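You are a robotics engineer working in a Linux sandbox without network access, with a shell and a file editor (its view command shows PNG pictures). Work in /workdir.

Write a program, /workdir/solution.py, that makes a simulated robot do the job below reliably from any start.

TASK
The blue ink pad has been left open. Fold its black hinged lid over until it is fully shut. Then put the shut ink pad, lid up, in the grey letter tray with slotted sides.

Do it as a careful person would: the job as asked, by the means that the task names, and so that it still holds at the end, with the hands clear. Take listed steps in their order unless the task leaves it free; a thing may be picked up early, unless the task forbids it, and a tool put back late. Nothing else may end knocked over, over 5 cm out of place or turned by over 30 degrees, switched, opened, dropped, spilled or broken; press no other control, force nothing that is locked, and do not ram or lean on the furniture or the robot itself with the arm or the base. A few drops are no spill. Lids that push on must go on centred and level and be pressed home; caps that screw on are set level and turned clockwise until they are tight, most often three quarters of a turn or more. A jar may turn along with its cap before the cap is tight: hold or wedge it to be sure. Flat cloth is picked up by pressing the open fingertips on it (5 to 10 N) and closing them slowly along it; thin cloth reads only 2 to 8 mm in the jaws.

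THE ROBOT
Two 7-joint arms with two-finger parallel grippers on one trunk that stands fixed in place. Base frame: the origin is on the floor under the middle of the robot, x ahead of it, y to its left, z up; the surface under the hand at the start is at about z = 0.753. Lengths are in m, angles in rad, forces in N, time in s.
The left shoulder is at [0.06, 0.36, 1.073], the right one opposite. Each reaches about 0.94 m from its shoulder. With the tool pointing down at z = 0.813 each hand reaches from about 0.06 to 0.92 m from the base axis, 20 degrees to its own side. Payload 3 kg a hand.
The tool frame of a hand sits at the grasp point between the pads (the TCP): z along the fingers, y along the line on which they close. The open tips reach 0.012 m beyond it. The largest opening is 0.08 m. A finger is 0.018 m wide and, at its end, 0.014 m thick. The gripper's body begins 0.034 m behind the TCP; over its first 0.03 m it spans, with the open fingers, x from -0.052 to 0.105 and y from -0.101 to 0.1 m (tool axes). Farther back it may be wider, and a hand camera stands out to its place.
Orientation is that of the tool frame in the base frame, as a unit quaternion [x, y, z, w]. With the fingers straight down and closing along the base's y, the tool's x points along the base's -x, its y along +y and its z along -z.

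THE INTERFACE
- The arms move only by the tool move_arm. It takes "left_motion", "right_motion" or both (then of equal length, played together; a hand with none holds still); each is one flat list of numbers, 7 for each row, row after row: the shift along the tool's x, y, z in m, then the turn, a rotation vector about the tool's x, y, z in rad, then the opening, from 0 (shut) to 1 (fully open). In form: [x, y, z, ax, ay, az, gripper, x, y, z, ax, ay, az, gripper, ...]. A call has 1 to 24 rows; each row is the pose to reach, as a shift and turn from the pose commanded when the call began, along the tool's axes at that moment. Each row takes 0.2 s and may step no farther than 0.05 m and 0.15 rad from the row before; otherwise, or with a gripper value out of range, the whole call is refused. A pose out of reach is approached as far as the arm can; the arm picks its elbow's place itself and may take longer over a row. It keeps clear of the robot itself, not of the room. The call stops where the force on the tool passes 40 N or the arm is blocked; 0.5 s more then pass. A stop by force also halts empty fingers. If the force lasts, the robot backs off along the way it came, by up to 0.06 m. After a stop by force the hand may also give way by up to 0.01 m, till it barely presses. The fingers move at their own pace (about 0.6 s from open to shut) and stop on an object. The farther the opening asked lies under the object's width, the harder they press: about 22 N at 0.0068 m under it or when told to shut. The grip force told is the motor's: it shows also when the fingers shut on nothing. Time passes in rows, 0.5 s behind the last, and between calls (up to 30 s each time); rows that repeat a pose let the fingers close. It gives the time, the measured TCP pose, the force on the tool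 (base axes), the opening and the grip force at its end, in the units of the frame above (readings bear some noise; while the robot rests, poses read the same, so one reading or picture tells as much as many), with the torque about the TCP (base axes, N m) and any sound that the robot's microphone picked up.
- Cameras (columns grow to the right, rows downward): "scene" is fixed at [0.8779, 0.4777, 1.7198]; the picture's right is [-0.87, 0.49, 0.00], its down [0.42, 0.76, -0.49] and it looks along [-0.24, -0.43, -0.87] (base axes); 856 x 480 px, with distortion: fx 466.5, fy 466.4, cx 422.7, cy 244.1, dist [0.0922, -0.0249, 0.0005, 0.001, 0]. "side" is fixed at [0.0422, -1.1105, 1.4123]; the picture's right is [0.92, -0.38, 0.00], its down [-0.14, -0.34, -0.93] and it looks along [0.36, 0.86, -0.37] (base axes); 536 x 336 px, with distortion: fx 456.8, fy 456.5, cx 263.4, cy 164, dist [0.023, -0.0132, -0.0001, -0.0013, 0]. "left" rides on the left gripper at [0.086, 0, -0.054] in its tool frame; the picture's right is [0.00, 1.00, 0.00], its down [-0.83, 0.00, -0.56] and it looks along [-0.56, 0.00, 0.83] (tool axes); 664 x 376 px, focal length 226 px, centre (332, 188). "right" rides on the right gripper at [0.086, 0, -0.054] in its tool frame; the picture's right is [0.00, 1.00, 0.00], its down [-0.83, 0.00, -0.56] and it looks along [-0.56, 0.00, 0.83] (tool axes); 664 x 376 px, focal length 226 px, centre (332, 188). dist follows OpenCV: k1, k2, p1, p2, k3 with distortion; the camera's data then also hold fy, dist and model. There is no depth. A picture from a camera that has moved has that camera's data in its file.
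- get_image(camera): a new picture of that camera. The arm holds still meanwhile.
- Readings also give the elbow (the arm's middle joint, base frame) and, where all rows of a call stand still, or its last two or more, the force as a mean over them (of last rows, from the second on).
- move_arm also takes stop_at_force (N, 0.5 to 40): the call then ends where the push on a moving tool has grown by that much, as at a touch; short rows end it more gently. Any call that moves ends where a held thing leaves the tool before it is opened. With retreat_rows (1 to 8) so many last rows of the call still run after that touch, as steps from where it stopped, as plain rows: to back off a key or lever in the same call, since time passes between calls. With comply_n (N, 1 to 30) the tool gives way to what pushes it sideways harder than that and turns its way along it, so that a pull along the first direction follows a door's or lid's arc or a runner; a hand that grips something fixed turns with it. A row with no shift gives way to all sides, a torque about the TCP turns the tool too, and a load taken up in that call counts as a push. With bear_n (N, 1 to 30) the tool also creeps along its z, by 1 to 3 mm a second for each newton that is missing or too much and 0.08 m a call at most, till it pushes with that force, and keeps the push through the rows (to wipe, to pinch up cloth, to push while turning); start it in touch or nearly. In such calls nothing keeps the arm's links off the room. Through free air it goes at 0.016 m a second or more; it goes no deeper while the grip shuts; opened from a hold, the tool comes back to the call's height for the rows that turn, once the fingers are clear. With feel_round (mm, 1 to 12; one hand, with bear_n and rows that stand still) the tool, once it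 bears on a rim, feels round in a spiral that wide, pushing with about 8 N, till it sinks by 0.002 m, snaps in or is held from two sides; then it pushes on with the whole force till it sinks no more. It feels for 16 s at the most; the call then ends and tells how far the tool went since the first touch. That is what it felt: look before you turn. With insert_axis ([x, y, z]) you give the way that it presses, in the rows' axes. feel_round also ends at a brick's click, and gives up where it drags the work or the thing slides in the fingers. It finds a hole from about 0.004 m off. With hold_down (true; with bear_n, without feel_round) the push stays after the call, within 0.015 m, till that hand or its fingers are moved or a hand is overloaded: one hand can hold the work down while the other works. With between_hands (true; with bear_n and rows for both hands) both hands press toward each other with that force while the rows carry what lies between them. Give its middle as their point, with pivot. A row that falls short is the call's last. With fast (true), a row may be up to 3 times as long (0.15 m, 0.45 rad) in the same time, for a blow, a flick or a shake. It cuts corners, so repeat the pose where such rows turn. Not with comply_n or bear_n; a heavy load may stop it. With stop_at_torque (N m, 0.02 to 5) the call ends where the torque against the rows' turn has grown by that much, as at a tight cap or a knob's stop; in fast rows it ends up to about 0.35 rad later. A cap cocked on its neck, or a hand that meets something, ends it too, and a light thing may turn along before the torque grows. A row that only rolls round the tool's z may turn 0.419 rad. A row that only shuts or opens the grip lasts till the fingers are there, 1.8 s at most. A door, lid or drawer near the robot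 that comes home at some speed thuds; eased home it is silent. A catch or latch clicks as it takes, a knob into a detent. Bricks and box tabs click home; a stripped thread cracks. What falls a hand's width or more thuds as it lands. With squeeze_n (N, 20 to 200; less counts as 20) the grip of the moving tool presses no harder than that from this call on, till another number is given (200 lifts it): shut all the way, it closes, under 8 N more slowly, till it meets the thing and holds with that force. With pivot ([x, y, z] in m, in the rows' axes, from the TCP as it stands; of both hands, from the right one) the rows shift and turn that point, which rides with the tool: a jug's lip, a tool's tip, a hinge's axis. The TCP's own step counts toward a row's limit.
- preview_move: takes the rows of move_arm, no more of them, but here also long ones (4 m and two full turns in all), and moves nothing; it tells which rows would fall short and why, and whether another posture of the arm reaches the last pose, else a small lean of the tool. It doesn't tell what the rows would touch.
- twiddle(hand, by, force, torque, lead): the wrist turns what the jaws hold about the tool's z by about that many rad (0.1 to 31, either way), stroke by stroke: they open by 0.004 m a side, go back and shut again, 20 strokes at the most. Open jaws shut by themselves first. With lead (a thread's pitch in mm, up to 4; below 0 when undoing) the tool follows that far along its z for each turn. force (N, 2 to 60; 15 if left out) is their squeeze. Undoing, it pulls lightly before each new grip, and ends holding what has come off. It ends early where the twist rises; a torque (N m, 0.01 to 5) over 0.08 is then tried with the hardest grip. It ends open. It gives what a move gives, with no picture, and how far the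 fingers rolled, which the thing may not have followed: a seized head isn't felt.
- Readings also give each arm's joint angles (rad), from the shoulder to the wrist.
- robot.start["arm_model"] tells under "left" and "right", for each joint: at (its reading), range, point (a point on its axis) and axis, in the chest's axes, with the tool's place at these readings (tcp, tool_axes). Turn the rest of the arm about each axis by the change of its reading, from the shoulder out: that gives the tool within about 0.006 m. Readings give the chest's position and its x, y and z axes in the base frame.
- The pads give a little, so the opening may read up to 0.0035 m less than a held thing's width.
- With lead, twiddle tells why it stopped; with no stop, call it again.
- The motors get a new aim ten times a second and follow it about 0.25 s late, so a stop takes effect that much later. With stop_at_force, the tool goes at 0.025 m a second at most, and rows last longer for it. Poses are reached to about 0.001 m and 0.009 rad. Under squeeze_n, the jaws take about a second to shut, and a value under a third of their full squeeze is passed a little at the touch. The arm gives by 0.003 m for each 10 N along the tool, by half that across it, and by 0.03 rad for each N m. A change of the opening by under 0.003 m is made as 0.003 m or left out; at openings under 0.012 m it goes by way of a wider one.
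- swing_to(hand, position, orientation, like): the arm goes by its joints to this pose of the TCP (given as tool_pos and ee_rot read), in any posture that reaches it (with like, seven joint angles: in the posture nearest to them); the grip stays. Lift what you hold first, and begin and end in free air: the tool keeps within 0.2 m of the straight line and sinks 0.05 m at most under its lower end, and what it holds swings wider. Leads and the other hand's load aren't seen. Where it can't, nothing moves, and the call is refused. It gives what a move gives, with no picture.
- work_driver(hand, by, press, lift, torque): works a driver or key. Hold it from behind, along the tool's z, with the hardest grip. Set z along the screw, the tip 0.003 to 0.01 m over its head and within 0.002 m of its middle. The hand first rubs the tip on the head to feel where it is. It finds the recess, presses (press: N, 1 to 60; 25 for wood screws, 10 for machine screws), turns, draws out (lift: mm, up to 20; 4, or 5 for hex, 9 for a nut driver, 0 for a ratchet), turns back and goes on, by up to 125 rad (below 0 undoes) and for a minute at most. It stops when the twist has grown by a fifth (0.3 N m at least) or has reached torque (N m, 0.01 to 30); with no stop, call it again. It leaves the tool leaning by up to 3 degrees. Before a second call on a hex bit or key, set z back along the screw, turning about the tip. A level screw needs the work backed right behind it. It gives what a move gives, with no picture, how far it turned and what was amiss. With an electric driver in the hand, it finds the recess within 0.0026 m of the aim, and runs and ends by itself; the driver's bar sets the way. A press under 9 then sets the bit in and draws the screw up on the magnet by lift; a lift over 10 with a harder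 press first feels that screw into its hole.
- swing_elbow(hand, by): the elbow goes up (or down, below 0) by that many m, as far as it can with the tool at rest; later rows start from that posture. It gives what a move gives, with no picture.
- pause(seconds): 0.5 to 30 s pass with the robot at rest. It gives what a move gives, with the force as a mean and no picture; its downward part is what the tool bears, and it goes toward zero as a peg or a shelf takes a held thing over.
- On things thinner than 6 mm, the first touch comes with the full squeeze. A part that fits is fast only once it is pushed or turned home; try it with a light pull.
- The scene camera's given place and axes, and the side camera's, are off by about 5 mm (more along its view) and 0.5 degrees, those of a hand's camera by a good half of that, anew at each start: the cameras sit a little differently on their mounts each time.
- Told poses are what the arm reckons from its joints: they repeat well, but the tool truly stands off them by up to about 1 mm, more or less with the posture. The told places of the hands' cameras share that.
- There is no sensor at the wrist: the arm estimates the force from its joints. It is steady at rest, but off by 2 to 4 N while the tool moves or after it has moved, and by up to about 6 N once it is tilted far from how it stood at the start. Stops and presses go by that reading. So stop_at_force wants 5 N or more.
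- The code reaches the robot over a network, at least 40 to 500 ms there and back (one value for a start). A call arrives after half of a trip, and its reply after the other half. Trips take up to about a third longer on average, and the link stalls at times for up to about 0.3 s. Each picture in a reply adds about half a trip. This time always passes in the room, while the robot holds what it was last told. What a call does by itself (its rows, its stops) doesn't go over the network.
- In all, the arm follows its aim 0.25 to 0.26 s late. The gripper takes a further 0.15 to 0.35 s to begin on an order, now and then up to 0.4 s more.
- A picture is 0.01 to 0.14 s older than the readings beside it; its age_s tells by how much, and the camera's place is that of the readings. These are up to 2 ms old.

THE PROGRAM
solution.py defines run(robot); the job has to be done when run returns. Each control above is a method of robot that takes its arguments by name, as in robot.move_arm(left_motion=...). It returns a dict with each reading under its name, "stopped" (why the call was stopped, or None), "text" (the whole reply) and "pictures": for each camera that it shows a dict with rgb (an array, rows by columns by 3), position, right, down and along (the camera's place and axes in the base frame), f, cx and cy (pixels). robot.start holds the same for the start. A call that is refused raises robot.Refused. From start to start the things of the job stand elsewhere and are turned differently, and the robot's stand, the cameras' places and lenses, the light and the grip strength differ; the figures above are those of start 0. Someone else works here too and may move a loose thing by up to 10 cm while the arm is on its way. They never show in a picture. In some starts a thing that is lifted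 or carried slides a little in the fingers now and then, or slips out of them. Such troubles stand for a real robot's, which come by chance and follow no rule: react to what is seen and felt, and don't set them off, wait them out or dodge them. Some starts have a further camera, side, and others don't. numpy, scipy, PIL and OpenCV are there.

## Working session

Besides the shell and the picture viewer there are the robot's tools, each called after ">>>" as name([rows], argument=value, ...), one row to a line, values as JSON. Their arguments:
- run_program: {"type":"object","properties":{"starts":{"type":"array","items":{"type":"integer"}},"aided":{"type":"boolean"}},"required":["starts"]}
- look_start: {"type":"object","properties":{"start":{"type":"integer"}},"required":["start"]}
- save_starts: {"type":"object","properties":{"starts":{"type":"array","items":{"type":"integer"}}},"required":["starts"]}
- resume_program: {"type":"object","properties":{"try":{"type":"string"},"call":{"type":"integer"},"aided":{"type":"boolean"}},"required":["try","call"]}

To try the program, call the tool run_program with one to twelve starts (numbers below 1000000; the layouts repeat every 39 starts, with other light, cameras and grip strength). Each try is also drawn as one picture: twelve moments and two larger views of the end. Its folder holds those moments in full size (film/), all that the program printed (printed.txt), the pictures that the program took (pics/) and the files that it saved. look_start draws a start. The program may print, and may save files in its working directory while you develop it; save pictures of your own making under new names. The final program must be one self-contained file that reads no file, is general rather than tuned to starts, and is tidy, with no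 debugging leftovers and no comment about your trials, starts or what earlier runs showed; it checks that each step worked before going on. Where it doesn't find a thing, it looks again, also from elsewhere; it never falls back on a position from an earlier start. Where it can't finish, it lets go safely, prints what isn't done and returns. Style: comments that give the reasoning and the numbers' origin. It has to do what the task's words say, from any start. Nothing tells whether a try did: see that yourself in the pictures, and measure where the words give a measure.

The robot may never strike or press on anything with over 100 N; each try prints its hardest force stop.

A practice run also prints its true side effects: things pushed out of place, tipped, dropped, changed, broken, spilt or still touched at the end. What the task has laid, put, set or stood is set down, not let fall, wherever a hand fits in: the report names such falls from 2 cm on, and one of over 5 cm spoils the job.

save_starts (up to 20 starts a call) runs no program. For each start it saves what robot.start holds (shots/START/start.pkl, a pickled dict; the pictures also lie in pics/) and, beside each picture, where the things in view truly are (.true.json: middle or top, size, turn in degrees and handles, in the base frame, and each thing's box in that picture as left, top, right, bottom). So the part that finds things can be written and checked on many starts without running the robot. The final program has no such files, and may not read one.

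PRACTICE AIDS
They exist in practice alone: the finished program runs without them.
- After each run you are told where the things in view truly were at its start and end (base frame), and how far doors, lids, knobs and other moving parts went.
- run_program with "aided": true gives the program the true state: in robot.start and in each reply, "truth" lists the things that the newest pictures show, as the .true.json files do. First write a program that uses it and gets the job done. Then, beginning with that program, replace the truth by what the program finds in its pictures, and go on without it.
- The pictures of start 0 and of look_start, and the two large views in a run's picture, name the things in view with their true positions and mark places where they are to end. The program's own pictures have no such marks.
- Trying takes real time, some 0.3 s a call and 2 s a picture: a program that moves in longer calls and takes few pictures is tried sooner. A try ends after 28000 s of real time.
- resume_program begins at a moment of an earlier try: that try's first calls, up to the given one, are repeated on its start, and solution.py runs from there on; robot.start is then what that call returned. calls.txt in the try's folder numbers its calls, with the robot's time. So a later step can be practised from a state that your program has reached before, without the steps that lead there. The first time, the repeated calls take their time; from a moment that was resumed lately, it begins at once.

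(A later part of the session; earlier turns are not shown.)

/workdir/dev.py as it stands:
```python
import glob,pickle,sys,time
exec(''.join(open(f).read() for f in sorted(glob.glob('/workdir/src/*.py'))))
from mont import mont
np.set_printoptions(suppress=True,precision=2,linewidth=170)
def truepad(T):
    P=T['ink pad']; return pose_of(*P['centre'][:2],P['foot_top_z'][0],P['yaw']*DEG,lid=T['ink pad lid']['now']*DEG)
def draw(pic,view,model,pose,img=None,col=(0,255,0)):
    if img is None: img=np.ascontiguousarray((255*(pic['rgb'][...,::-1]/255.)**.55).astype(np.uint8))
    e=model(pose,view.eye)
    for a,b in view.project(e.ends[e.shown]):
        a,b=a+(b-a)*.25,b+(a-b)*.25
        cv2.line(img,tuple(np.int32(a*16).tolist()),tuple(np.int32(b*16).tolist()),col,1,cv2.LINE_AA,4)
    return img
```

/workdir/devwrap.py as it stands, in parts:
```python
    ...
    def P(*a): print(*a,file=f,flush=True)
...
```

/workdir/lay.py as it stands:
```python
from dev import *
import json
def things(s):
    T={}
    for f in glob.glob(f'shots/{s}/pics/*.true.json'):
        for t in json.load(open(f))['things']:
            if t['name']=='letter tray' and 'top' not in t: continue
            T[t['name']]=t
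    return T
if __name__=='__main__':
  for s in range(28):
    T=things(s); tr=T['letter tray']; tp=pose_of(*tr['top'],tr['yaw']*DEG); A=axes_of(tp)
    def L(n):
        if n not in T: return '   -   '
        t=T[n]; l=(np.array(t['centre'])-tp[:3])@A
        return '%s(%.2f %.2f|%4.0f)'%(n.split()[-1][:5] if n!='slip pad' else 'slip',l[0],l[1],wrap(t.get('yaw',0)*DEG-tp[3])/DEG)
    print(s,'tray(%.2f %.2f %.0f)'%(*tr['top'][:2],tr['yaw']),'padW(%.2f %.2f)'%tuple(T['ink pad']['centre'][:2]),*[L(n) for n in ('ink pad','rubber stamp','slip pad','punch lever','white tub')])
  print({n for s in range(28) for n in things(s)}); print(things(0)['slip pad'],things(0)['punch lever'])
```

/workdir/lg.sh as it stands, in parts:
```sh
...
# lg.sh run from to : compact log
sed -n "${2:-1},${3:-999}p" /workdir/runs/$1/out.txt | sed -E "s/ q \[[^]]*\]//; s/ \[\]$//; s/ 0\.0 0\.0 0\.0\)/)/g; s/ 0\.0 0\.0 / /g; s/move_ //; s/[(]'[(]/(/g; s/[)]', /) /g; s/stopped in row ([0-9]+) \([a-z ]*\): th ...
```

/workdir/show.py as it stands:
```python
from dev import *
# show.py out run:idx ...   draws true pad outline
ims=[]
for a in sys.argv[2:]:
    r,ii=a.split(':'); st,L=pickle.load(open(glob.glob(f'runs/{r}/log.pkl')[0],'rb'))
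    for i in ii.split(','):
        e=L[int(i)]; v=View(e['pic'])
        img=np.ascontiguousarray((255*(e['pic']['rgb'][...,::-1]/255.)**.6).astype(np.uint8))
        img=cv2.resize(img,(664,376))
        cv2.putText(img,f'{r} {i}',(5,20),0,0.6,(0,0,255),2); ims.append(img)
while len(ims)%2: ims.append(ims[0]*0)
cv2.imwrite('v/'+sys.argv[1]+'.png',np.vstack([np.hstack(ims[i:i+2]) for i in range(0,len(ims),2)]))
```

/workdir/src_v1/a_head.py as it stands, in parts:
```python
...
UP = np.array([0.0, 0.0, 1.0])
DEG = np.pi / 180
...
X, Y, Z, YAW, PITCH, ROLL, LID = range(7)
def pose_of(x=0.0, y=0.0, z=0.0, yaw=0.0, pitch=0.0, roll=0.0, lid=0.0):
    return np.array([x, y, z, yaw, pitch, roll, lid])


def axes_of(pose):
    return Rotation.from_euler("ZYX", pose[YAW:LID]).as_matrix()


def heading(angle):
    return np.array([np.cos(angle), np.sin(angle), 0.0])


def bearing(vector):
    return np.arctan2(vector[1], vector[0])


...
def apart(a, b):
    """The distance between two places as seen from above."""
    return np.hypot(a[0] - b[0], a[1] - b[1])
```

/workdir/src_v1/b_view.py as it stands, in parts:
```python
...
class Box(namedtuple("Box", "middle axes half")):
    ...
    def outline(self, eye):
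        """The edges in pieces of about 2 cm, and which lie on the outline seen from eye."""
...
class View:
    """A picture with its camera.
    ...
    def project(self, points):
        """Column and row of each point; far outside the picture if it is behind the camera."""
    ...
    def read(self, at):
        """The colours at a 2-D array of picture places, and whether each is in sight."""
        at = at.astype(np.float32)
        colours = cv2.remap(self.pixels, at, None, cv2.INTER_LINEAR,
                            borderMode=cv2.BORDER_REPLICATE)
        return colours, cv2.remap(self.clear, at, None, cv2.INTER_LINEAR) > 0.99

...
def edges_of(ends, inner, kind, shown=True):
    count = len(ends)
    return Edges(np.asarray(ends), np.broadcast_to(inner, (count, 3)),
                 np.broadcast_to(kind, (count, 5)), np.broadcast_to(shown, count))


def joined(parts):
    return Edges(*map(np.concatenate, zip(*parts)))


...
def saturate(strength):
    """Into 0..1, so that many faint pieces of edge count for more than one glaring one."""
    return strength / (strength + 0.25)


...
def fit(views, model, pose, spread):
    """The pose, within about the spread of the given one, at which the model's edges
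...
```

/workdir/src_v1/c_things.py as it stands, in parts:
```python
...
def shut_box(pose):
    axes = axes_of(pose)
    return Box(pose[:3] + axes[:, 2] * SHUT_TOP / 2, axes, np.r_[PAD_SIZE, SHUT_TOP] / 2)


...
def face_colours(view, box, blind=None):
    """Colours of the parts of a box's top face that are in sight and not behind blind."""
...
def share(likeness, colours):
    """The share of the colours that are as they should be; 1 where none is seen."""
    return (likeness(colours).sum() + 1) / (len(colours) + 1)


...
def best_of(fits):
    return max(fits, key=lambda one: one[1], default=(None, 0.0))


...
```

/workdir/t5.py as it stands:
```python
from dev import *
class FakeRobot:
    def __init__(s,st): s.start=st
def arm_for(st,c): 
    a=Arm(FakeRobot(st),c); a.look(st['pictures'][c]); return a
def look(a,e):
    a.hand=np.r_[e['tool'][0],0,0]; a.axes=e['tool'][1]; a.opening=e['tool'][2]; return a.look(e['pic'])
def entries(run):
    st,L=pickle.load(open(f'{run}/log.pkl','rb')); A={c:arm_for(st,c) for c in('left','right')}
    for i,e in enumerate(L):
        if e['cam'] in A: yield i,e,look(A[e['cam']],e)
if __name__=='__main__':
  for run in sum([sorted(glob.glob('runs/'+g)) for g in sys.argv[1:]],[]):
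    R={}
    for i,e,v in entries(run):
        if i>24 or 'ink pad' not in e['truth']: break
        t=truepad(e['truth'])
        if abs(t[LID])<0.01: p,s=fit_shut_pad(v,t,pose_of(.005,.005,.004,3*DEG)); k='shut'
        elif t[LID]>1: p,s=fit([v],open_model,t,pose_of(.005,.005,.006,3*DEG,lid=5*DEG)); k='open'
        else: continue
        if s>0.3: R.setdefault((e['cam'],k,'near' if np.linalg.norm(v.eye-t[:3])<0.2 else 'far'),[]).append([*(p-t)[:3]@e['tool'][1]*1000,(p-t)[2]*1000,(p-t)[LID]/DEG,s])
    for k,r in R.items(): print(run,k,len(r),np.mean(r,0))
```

View /workdir/v/a.png

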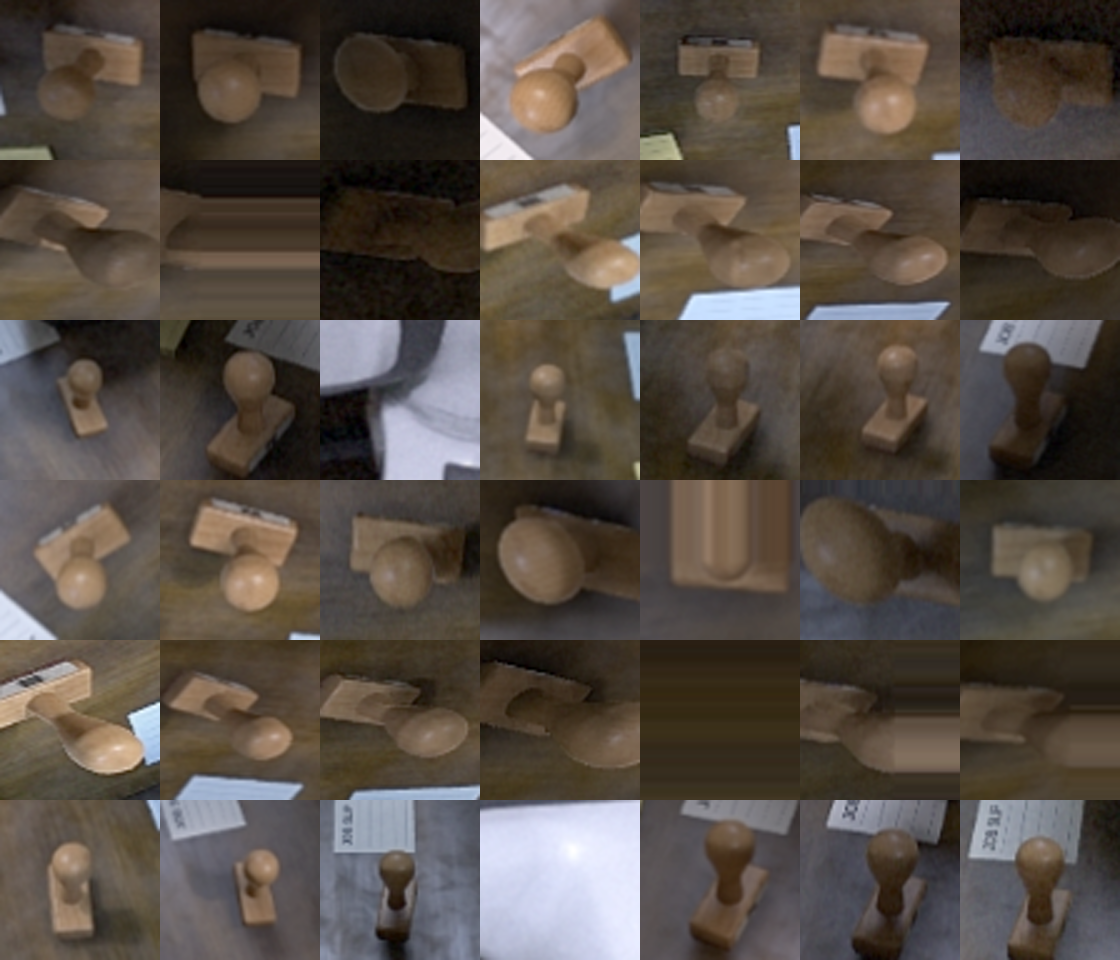

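```bash
cd /workdir && cat > t13.py <<'E'
from lay import *
from t5 import *
def find_stamp(views, middle, reach):
    line=np.arange(-reach,reach,0.003)
    cells=middle+np.dstack([*np.meshgrid(line,line),np.zeros((len(line),)*2)])
    total=0
    for view in views:
        parts=[]
        for h in (0.016,0.04,0.063):
            c,clear=view.read(view.project(cells+h*UP))
            red=cv2.GaussianBlur(-c[...,2],(0,0),1.2)
            if clear.any(): red=np.maximum(red,np.percentile(red[clear],70))
            parts.append(clear*ndimage.white_tophat(red,23))
        parts[0]=ndimage.minimum_filter(parts[0],4); parts[2]=ndimage.minimum_filter(parts[2],5)
        s=np.min(parts,0); s=s/(s+0.08)
        total=total+ndimage.maximum_filter(s,7)+0.1*s
    i=np.argmax(total); p=cells.reshape(-1,3)[i]
    far=np.hypot(*(cells-p)[...,:2].transpose(2,0,1))>0.05
    return p,total.max(),total[far].max()
for s in range(28):
    S=pickle.load(open(f'shots/{s}/start.pkl','rb')); T=things(s); c=np.array(T['rubber stamp']['centre'])
    V=[View(S['pictures'][k]) for k in('left','right','scene')]
    m=(np.array(T['ink pad']['centre'])+T['letter tray']['top'])/2; m[2]=T['ink pad']['foot_top_z'][0]-0.003
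    p,a,b=find_stamp(V,m,0.35)
    print(s,((p-c)[:2]*1000).round(),'%.2f %.2f'%(a,b),end=' | ')
E
python3 t13.py
```

```text
0 [ 280. -227.] 2.08 1.94 | 1 [8. 3.] 1.93 1.66 | 2 [ 330. -264.] 2.76 2.62 | 3 [ 266. -319.] 1.99 1.74 | 4 [ 306. -216.] 2.10 2.02 | 5 [ 301. -252.] 1.76 1.31 | 6 [-2.  5.] 1.61 1.56 | 7 [ 378. -444.] 1.64 1.53 | 8 [ 298. -172.] 2.14 2.05 | 9 [ 313. -284.] 2.24 1.94 | 10 [ 330. -268.] 2.28 1.39 | 11 [ 318. -271.] 2.15 1.48 | 12 [ 340. -243.] 2.71 2.17 | 13 [2. 5.] 1.71 1.55 | 14 [-0.  0.] 1.77 1.50 | 15 [-5.  5.] 1.94 1.39 | 16 [ 264. -508.] 1.98 1.60 | 17 [ 317. -261.] 2.51 2.13 | 18 [ 328. -268.] 2.30 1.84 | 19 [ 267. -294.] 2.24 1.83 | 20 [ 276. -265.] 2.32 1.87 | 21 [ 312. -276.] 2.13 1.92 | 22 [ 330. -234.] 2.54 2.20 | 23 [ 298. -285.] 2.10 1.98 | 24 [ 334. -234.] 1.82 1.50 | 25 [ 304. -293.] 2.50 2.17 | 26 [ 309. -208.] 2.32 1.71 | 27 [376.  26.] 2.29 1.70 | 
```

```bash
cd /workdir && sed -i 's/    i=np.argmax(total); p=/    total[np.hypot(*np.meshgrid(line,line))>reach]=0\n    i=np.argmax(total); p=/; s/find_stamp(V,m,0.35)/find_stamp(V,m,0.22)/' t13.py && python3 t13.py
```

```text
0 [ 272. -217.] 1.79 1.65 | 1 [6. 4.] 1.89 1.06 | 2 [ 274. -203.] 1.62 1.35 | 3 [-0. -0.] 1.73 1.42 | 4 [-2. 10.] 1.46 1.17 | 5 [2. 1.] 1.29 1.11 | 6 [-1.  3.] 1.61 1.02 | 7 [ 298. -173.] 1.55 1.44 | 8 [ 2. -6.] 1.26 1.24 | 9 [-4.  2.] 1.72 1.34 | 10 [ 298. -195.] 1.79 1.31 | 11 [13. 24.] 1.10 0.54 | 12 [-4. -8.] 1.86 1.75 | 13 [6. 3.] 1.86 0.95 | 14 [-2.  4.] 1.79 0.86 | 15 [-4.  3.] 1.97 0.74 | 16 [ 1. 15.] 1.69 1.58 | 17 [6. 4.] 1.04 0.76 | 18 [2. 9.] 1.56 1.12 | 19 [-5. -2.] 1.84 1.46 | 20 [-2. 18.] 1.27 1.22 | 21 [ 7. 16.] 1.38 0.91 | 22 [  91. -269.] 1.29 0.99 | 23 [-4. -2.] 1.90 1.42 | 24 [-4.  4.] 1.56 1.23 | 25 [ 2. 29.] 1.45 1.25 | 26 [ -32. -219.]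 1.68 1.38 | 27 [353.   0.] 2.11 1.36 | 
```

```bash
cd /workdir && cat > t14.py <<'E'
from lay import *
rows=[]
for s in (0,5,11,17,22,26,27):
    S=pickle.load(open(f'shots/{s}/start.pkl','rb')); T=things(s)
    m=(np.array(T['ink pad']['centre'])+T['letter tray']['top'])/2; m[2]=T['ink pad']['foot_top_z'][0]+0.063
    line=np.arange(-.25,.25,0.0025); cells=m+np.dstack([*np.meshgrid(line,line),np.zeros((len(line),)*2)])
    col=[]
    for k in('left','right','scene'):
        v=View(S['pictures'][k]); at=v.project(cells); c,cl=v.read(at)
        if k=='left': col.append((255*(cv2.remap(S['pictures'][k]['rgb'][...,::-1],np.float32(at),None,1)/255.)**.6).astype(np.uint8))
        col.append(cv2.applyColorMap(np.uint8(np.clip((-c[...,2]*cl+0.05)*400,0,255)),cv2.COLORMAP_INFERNO))
    rows.append(np.vstack(col))
cv2.imwrite('v/a.png',np.hstack(rows))
E
python3 t14.py
```

```text
(no output)
```

View /workdir/v/a.png

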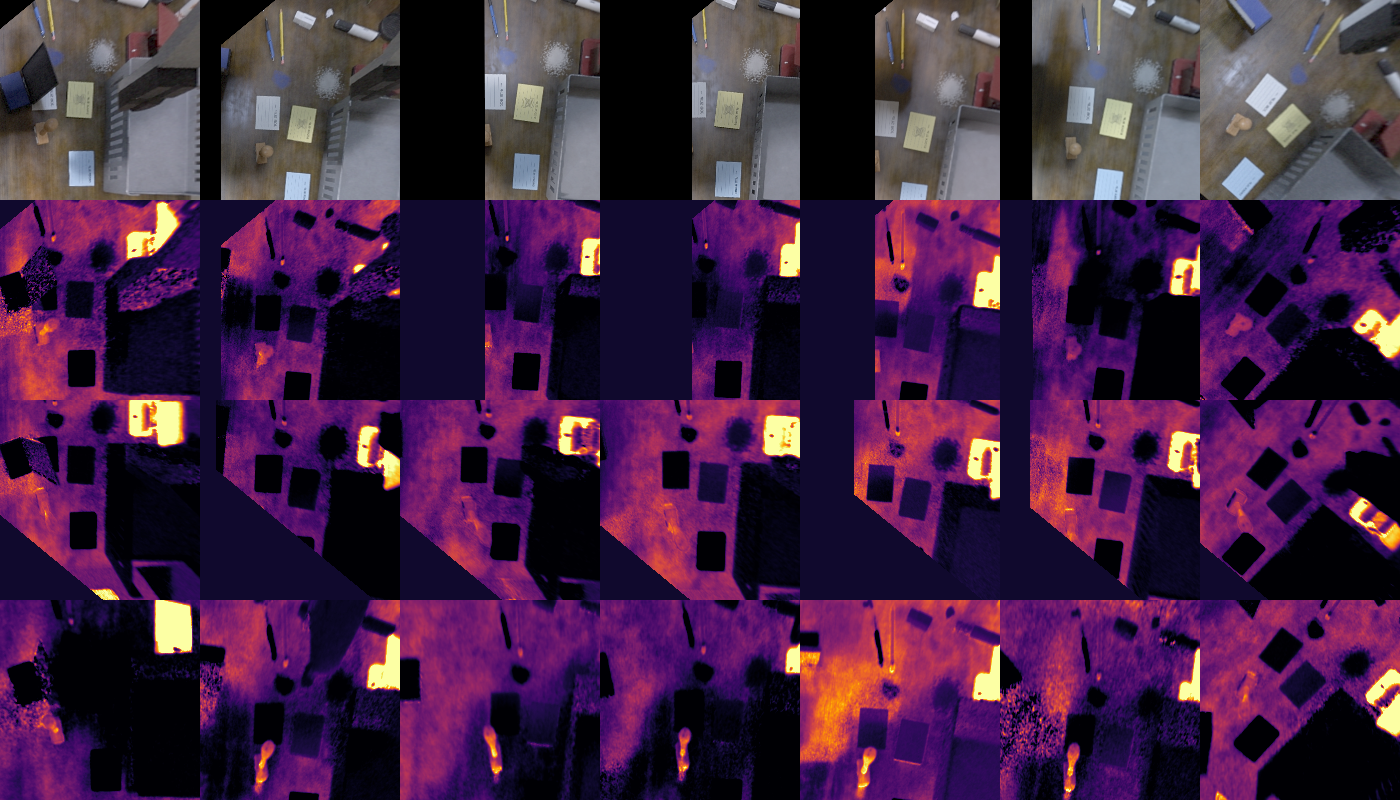

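```bash
cd /workdir && cat > t13.py <<'E'
from lay import *
from t5 import *
from multiprocessing import Pool
WOOD_EDGE=(0.4,1.0,0,0,2.0)
STAMP_BASE=np.array([0.062,0.028,0.02]); KNOB_HEIGHT,KNOB_RADIUS=0.063,0.015
def stamp_model(pose,eye):
    base=Box(pose[:3]+STAMP_BASE*UP/2,axes_of(pose),STAMP_BASE/2)
    ends,shown=base.outline(eye)
    knob=pose[:3]+KNOB_HEIGHT*UP
    facing=Rotation.align_vectors([eye-knob],[UP])[0]
    ring=knob+KNOB_RADIUS*facing.apply([heading(a) for a in np.linspace(0,2*np.pi,13)])
    return joined([edges_of(ends,base.middle,WOOD_EDGE,shown),edges_of(np.stack([ring[:-1],ring[1:]],1),knob,WOOD_EDGE)])
def find_stamp(views, middle, reach):
    line=np.arange(-reach,reach,0.003)
    cells=middle+np.dstack([*np.meshgrid(line,line),np.zeros((len(line),)*2)])
    total=0
    for view in views:
        parts=[]
        for h in (0.016,0.04,0.063):
            c,clear=view.read(view.project(cells+h*UP))
            red=cv2.GaussianBlur(-c[...,2],(0,0),1.5)
            red=np.maximum(red,np.percentile(red,70))
            parts.append(clear*ndimage.white_tophat(red,19))
        s=saturate(3*np.min(parts,0))
        total=total+ndimage.maximum_filter(s,7)+0.1*s
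    total[np.hypot(*np.meshgrid(line,line))>reach]=0
    total*=total==ndimage.maximum_filter(total,15)
    out=[]
    for p in cells.reshape(-1,3)[np.argsort(-total,None)[:6]]:
        out.append(max(([fit([v],stamp_model,pose_of(*p,y),pose_of(.01,.01,0,20*DEG)) for v in views] for y in np.arange(4)*np.pi/4),key=lambda F:sum(s**2 for _,s in F)))
    return out
def one(s):
    S=pickle.load(open(f'shots/{s}/start.pkl','rb')); T=things(s); c=np.array(T['rubber stamp']['centre'])
    V=[View(S['pictures'][k]) for k in('left','right','scene')]
    m=(np.array(T['ink pad']['centre'])+T['letter tray']['top'])/2; m[2]=T['ink pad']['foot_top_z'][0]-0.003
    t0=time.process_time();R=find_stamp(V,m,0.25)
    R=sorted([(-sum(s**2 for _,s in F),i,apart(best_of(F)[0],c),[round(float(s),2) for _,s in F]) for i,F in enumerate(R)])
    g=[r for r in R if r[2]<0.025][:1]+[r for r in R if r[2]>0.04][:1]
    return f'{s} '+' | '.join('%.2f #%d %.0f %s'%(-r[0],r[1],r[2]*1000,r[3]) for r in g)+' %.1fs'%(time.process_time()-t0)
if __name__=='__main__':
    cv2.setNumThreads(1)
    with Pool(2) as P: print('\n'.join(P.map(one,range(28))))
E
python3 t13.py; nproc
```

```text
0 0.69 #1 11 [0.51, 0.31, 0.58] | 0.46 #0 369 [0.44, 0.41, 0.32] 0.9s
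1 0.81 #0 8 [0.6, 0.49, 0.45] | 0.27 #4 228 [0.31, 0.32, 0.26] 0.9s
2 0.72 #3 6 [0.49, 0.44, 0.54] | 0.32 #0 363 [0.31, 0.37, 0.3] 0.9s
3 0.74 #0 4 [0.48, 0.43, 0.57] | 0.36 #1 368 [0.36, 0.38, 0.28] 0.9s
4 0.51 #0 8 [0.52, 0.43, 0.23] | 0.32 #1 68 [0.24, 0.36, 0.36] 0.8s
5 0.33 #0 407 [0.36, 0.4, 0.19] 0.8s
6 0.74 #0 3 [0.6, 0.44, 0.43] | 0.42 #5 327 [0.26, 0.42, 0.42] 0.9s
7 0.65 #0 8 [0.38, 0.36, 0.61] | 0.31 #1 355 [0.34, 0.34, 0.28] 0.8s
8 0.49 #1 3 [0.43, 0.36, 0.41] | 0.42 #0 366 [0.4, 0.34, 0.38] 0.9s
9 0.86 #0 10 [0.42, 0.45, 0.69] | 0.41 #2 360 [0.28, 0.49, 0.31] 0.8s
10 0.55 #1 3 [0.39, 0.45, 0.44] | 0.42 #0 416 [0.29, 0.49, 0.31] 0.9s
11 0.71 #0 15 [0.4, 0.41, 0.62] | 0.28 #1 331 [0.33, 0.36, 0.21] 0.7s
12 0.92 #0 10 [0.56, 0.51, 0.59] | 0.44 #2 360 [0.4, 0.39, 0.36] 0.9s
13 0.63 #0 4 [0.51, 0.4, 0.46] | 0.25 #1 320 [0.31, 0.27, 0.28] 0.9s
14 0.70 #0 10 [0.49, 0.48, 0.49] | 0.46 #1 334 [0.37, 0.38, 0.42] 0.9s
15 0.86 #0 9 [0.53, 0.45, 0.62] | 0.32 #2 283 [0.36, 0.37, 0.23] 0.9s
16 0.72 #0 17 [0.42, 0.46, 0.57] | 0.39 #3 354 [0.3, 0.4, 0.37] 1.0s
17 0.63 #1 12 [0.0, 0.5, 0.62] | 0.32 #0 340 [0.43, 0.27, 0.24] 0.7s
18 0.77 #0 5 [0.48, 0.34, 0.65] | 0.39 #2 222 [0.34, 0.34, 0.39] 0.8s
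19 0.80 #1 12 [0.48, 0.49, 0.58] | 0.43 #0 406 [0.4, 0.39, 0.33] 0.9s
20 0.38 #1 1 [0.45, 0.42, 0.07] | 0.26 #0 336 [0.24, 0.34, 0.31] 0.8s
21 0.54 #1 5 [0.39, 0.53, 0.34] | 0.40 #0 338 [0.36, 0.4, 0.33] 0.9s
22 0.58 #3 13 [0.46, 0.0, 0.61] | 0.26 #0 402 [0.33, 0.32, 0.21] 0.7s
23 0.58 #1 3 [0.38, 0.48, 0.46] | 0.29 #0 323 [0.33, 0.33, 0.27] 0.9s
24 0.98 #0 7 [0.58, 0.5, 0.62] | 0.41 #3 68 [0.44, 0.35, 0.3] 0.7s
25 0.63 #1 8 [0.32, 0.5, 0.53] | 0.33 #0 347 [0.39, 0.27, 0.31] 0.8s
26 0.76 #1 10 [0.24, 0.56, 0.62] | 0.28 #0 359 [0.24, 0.35, 0.32] 0.9s
27 0.54 #1 6 [0.47, 0.44, 0.35] | 0.50 #0 378 [0.31, 0.5, 0.4] 0.9s
2
```

```bash
cd /workdir; grep -n -E "^(8|9|10|11|12) " runs/013_start16/out.txt | cut -c1-330; for s in 0 2 4 7 9 13; do grep -h -E "click" -B1 runs/013_start$s/out.txt | sed -E "s/ q \[[^]]*\]//" | cut -c1-260; done; sed -n 9,12p runs/013_start16/calls.txt | cut -c1-300
```

```text
13:8 PIC 2 right TRUE [0.413, -0.336] z0.753 y-170.0 t0 lid93.2
15:9 31.8 move_ r [0.4124, -0.3272, 0.7979] F [1.7, -0.2, -0.6] 0.0018 q [-0.058, 0.152, 0.117, 2.845, -0.124, 0.145, 1.593] []
16:10 36.1 move_ r [0.4119, -0.3249, 0.7871] F [0.3, -0.3, 1.8] 0.0018 q [-0.026, 0.197, 0.086, 2.836, -0.152, 0.108, 1.62] ['stopped in row 18 (right hand): the force on the tool changed by as mu']
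17:11 37.8 move_ r [0.4117, -0.3252, 0.7844] F [1.4, -0.5, -2.0] 0.0018 q [-0.017, 0.208, 0.077, 2.834, -0.157, 0.101, 1.625] ['heard: click', 'stops so far: 1, the hardest at 51 N', 'stopped in row 5 (right hand): the force on the tool passed its limit ']
18:12 41.0 move_ r [0.4866, -0.39, 0.9027] F [-0.6, 0.6, 1.6] 0.0798 q [-0.087, 0.202, -0.084, 2.251, 0.274, 1.232, 0.29] ['stops so far: 1, the hardest at 51 N']
10 33.7 move_ l [0.4767, -0.0513, 0.7869] F [0.5, -0.7, -1.1] 0.0008 ['stopped in row 21 (left hand): the force on the tool changed by as muc']
11 35.6 move_ l [0.4768, -0.0515, 0.7841] F [-3.1, 2.0, 10.1] 0.0008 ['heard: click']
9 28.2 move_ l [0.382, -0.0933, 0.7994] F [0.6, 1.2, 0.0] 0.0013 []
10 33.6 move_ l [0.3791, -0.0928, 0.7839] F [3.3, 1.6, 4.9] 0.0013 ['heard: click']
9 38.7 move_ l [0.2709, -0.0593, 0.7913] F [1.8, -0.4, 1.4] 0.0012 []
10 43.7 move_ l [0.27, -0.0611, 0.7792] F [2.3, -0.8, 1.5] 0.0012 ['heard: click', 'stopped in row 20 (left hand): the force on the tool changed by as muc']
9 30.2 move_ l [0.3791, -0.1408, 0.7916] F [-1.0, 3.4, 0.1] 0.0025 []
10 35.8 move_ l [0.3775, -0.1397, 0.7768] F [0.1, 3.2, -0.1] 0.0025 ['heard: click', 'stopped in row 24 (left hand): the force on the tool changed by as muc']
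11 37.5 move_ l [0.3494, -0.1862, 0.7831] F [0.7, 0.1, 2.0] 0.0023 ['stopped in row 23 (left hand): the force on the tool changed by as muc']
12 39.3 move_ l [0.3502, -0.1871, 0.7803] F [-0.3, 1.8, 9.3] 0.0023 ['heard: click']
9 31.2 move_ r [0.6834, -0.1975, 0.7957] F [1.9, 0.1, 0.9] 0.002 []
10 34.9 move_ r [0.685, -0.1968, 0.7882] F [0.4, 0.8, 1.6] 0.002 ['heard: click', 'stopped in row 14 (right hand): the force on the tool changed by as mu']
9 31.8 s move_arm
10 36.1 s move_arm
11 37.8 s move_arm
12 41.0 s move_arm
```

```bash
cd /workdir && cat > t15.py <<'E'
from t5 import *
for run,idx in (('runs/013_start13',(8,10,13,18)),('runs/013_start15',(8,10,13)),('runs/013_start10',(3,))):
    for i,e,v in entries(run):
        if i in idx:
            t=truepad(e['truth']); p,s=fit([v],shut_model,t,pose_of(.005,.005,.006,4*DEG)); c=face_colours(v,shut_box(p))
            print(run,i,'edge %.2f share %.2f'%(s,share(like_lid,c)),np.percentile(c,[10,50,90],0).T.round(2).tolist())
E
python3 t15.py; python3 show.py a 013_start13:10,13 013_start15:8,10
```

```text
runs/013_start13 8 edge 0.55 share 0.86 [[-0.4, 0.08, 0.58], [0.21, 0.25, 0.26], [0.06, 0.08, 0.09]]
runs/013_start13 10 edge 0.46 share 0.53 [[0.35, 0.6, 0.75], [0.22, 0.23, 0.24], [0.05, 0.06, 0.06]]
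runs/013_start13 13 edge 0.50 share 0.76 [[-0.22, 0.29, 0.73], [0.19, 0.22, 0.23], [0.04, 0.06, 0.06]]
runs/013_start13 18 edge 0.53 share 0.87 [[-0.4, 0.05, 0.59], [0.21, 0.25, 0.27], [0.05, 0.07, 0.08]]
runs/013_start15 8 edge 0.48 share 0.87 [[-0.35, 0.05, 0.59], [0.14, 0.19, 0.21], [0.03, 0.05, 0.06]]
runs/013_start15 10 edge 0.46 share 0.63 [[-0.39, 0.47, 0.91], [0.01, 0.03, 0.13], [0.0, 0.01, 0.04]]
runs/013_start15 13 edge 0.58 share 0.88 [[-0.31, 0.05, 0.57], [0.14, 0.18, 0.2], [0.02, 0.05, 0.09]]
runs/013_start10 3 edge 0.47 share 0.93 [[-2.05, -1.16, 0.44], [0.07, 0.21, 0.24], [-0.1, 0.02, 0.05]]
```

View /workdir/v/a.png

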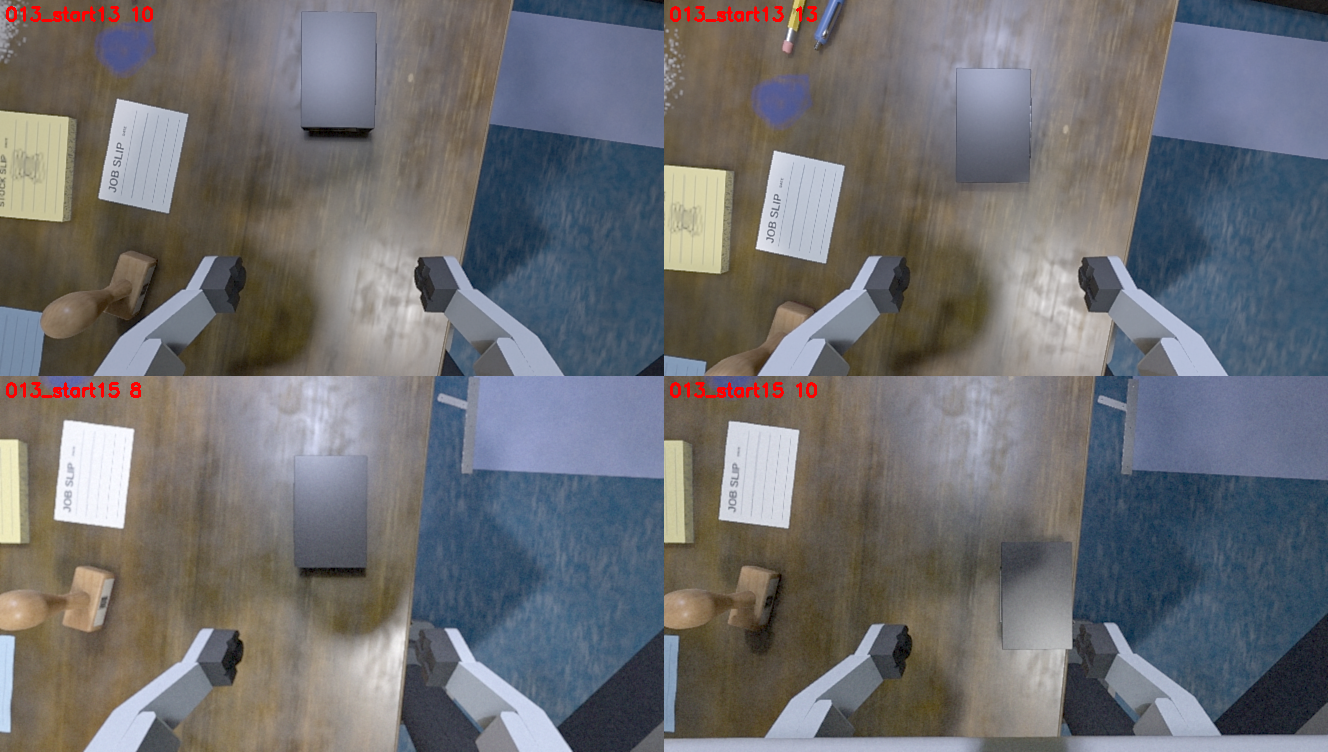

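```bash
cd /workdir && cat > t15.py <<'E'
from t5 import *
def prt(view,box):
    grid=np.dstack(np.meshgrid(np.linspace(-0.85,0.85,60),np.linspace(-0.8,0.8,38),[1.0]))
    c,clear=view.read(view.project(box.middle+(grid*box.half)@box.axes.T))
    clear=ndimage.binary_erosion(clear,iterations=3,border_value=1)
    if clear.sum()<800: return None
    m=ndimage.black_tophat(cv2.GaussianBlur(np.exp(c[...,0]),(0,0),1),7)
    return np.percentile(m[clear],98),np.median(c[...,0][clear])
R={}
for run in sorted(glob.glob('runs/01[23]_*')):
    for i,e,v in entries(run):
        if 'look_at' not in e['by'] or i>20: continue
        T=e['truth']; t=truepad(T); C={}
        if abs(t[LID])<.01: C['pad']=t
        for n in ('loose job slip','loose order slip'):
            if n in T: k=np.array(T[n]['own_corners']); C[n]=pose_of(*T[n]['centre'][:2],T[n]['top_z'],bearing(k[1]-k[0]))
        for n,q in C.items():
            if n!='pad': q[:2]+=(v.eye-q[:3])[:2]*0.017/(v.eye[2]-q[2])
            p,s=fit([v],shut_model,q,pose_of(.005,.005,.006,4*DEG)); r=prt(v,shut_box(p))
            if r: R.setdefault(n,[]).append([s,share(like_lid,face_colours(v,shut_box(p))),*r,(p-q)[2]*1000])
for n,r in R.items(): print(n,len(r),'cols: edge share print light dz'); print(np.percentile(r,[0,5,50,95,100],0))
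E
python3 t15.py
```

```text
loose job slip 42 cols: edge share print light dz
[[  0.36   0.01   0.09  -1.28 -21.11]
 [  0.37   0.01   0.31   0.78 -20.34]
 [  0.43   0.03   0.67   1.06  -0.59]
 [  0.72   0.29   1.66   1.34   5.67]
 [  0.72   0.95   1.86   1.46   8.99]]
loose order slip 34 cols: edge share print light dz
[[  0.34   0.01   0.16   0.32 -20.51]
 [  0.36   0.03   0.17   0.51 -18.19]
 [  0.62   0.32   0.34   0.74   0.71]
 [  0.78   0.59   0.62   1.22  10.87]
 [  0.79   0.71   1.1    1.31  15.97]]
pad 55 cols: edge share print light dz
[[ 0.46  0.53  0.01 -1.35 -2.34]
 [ 0.48  0.72  0.01 -0.92 -1.22]
 [ 0.59  1.    0.03 -0.33  0.98]
 [ 0.68  1.    0.06  0.35  4.2 ]
 [ 0.72  1.    0.08  0.63  5.11]]
```

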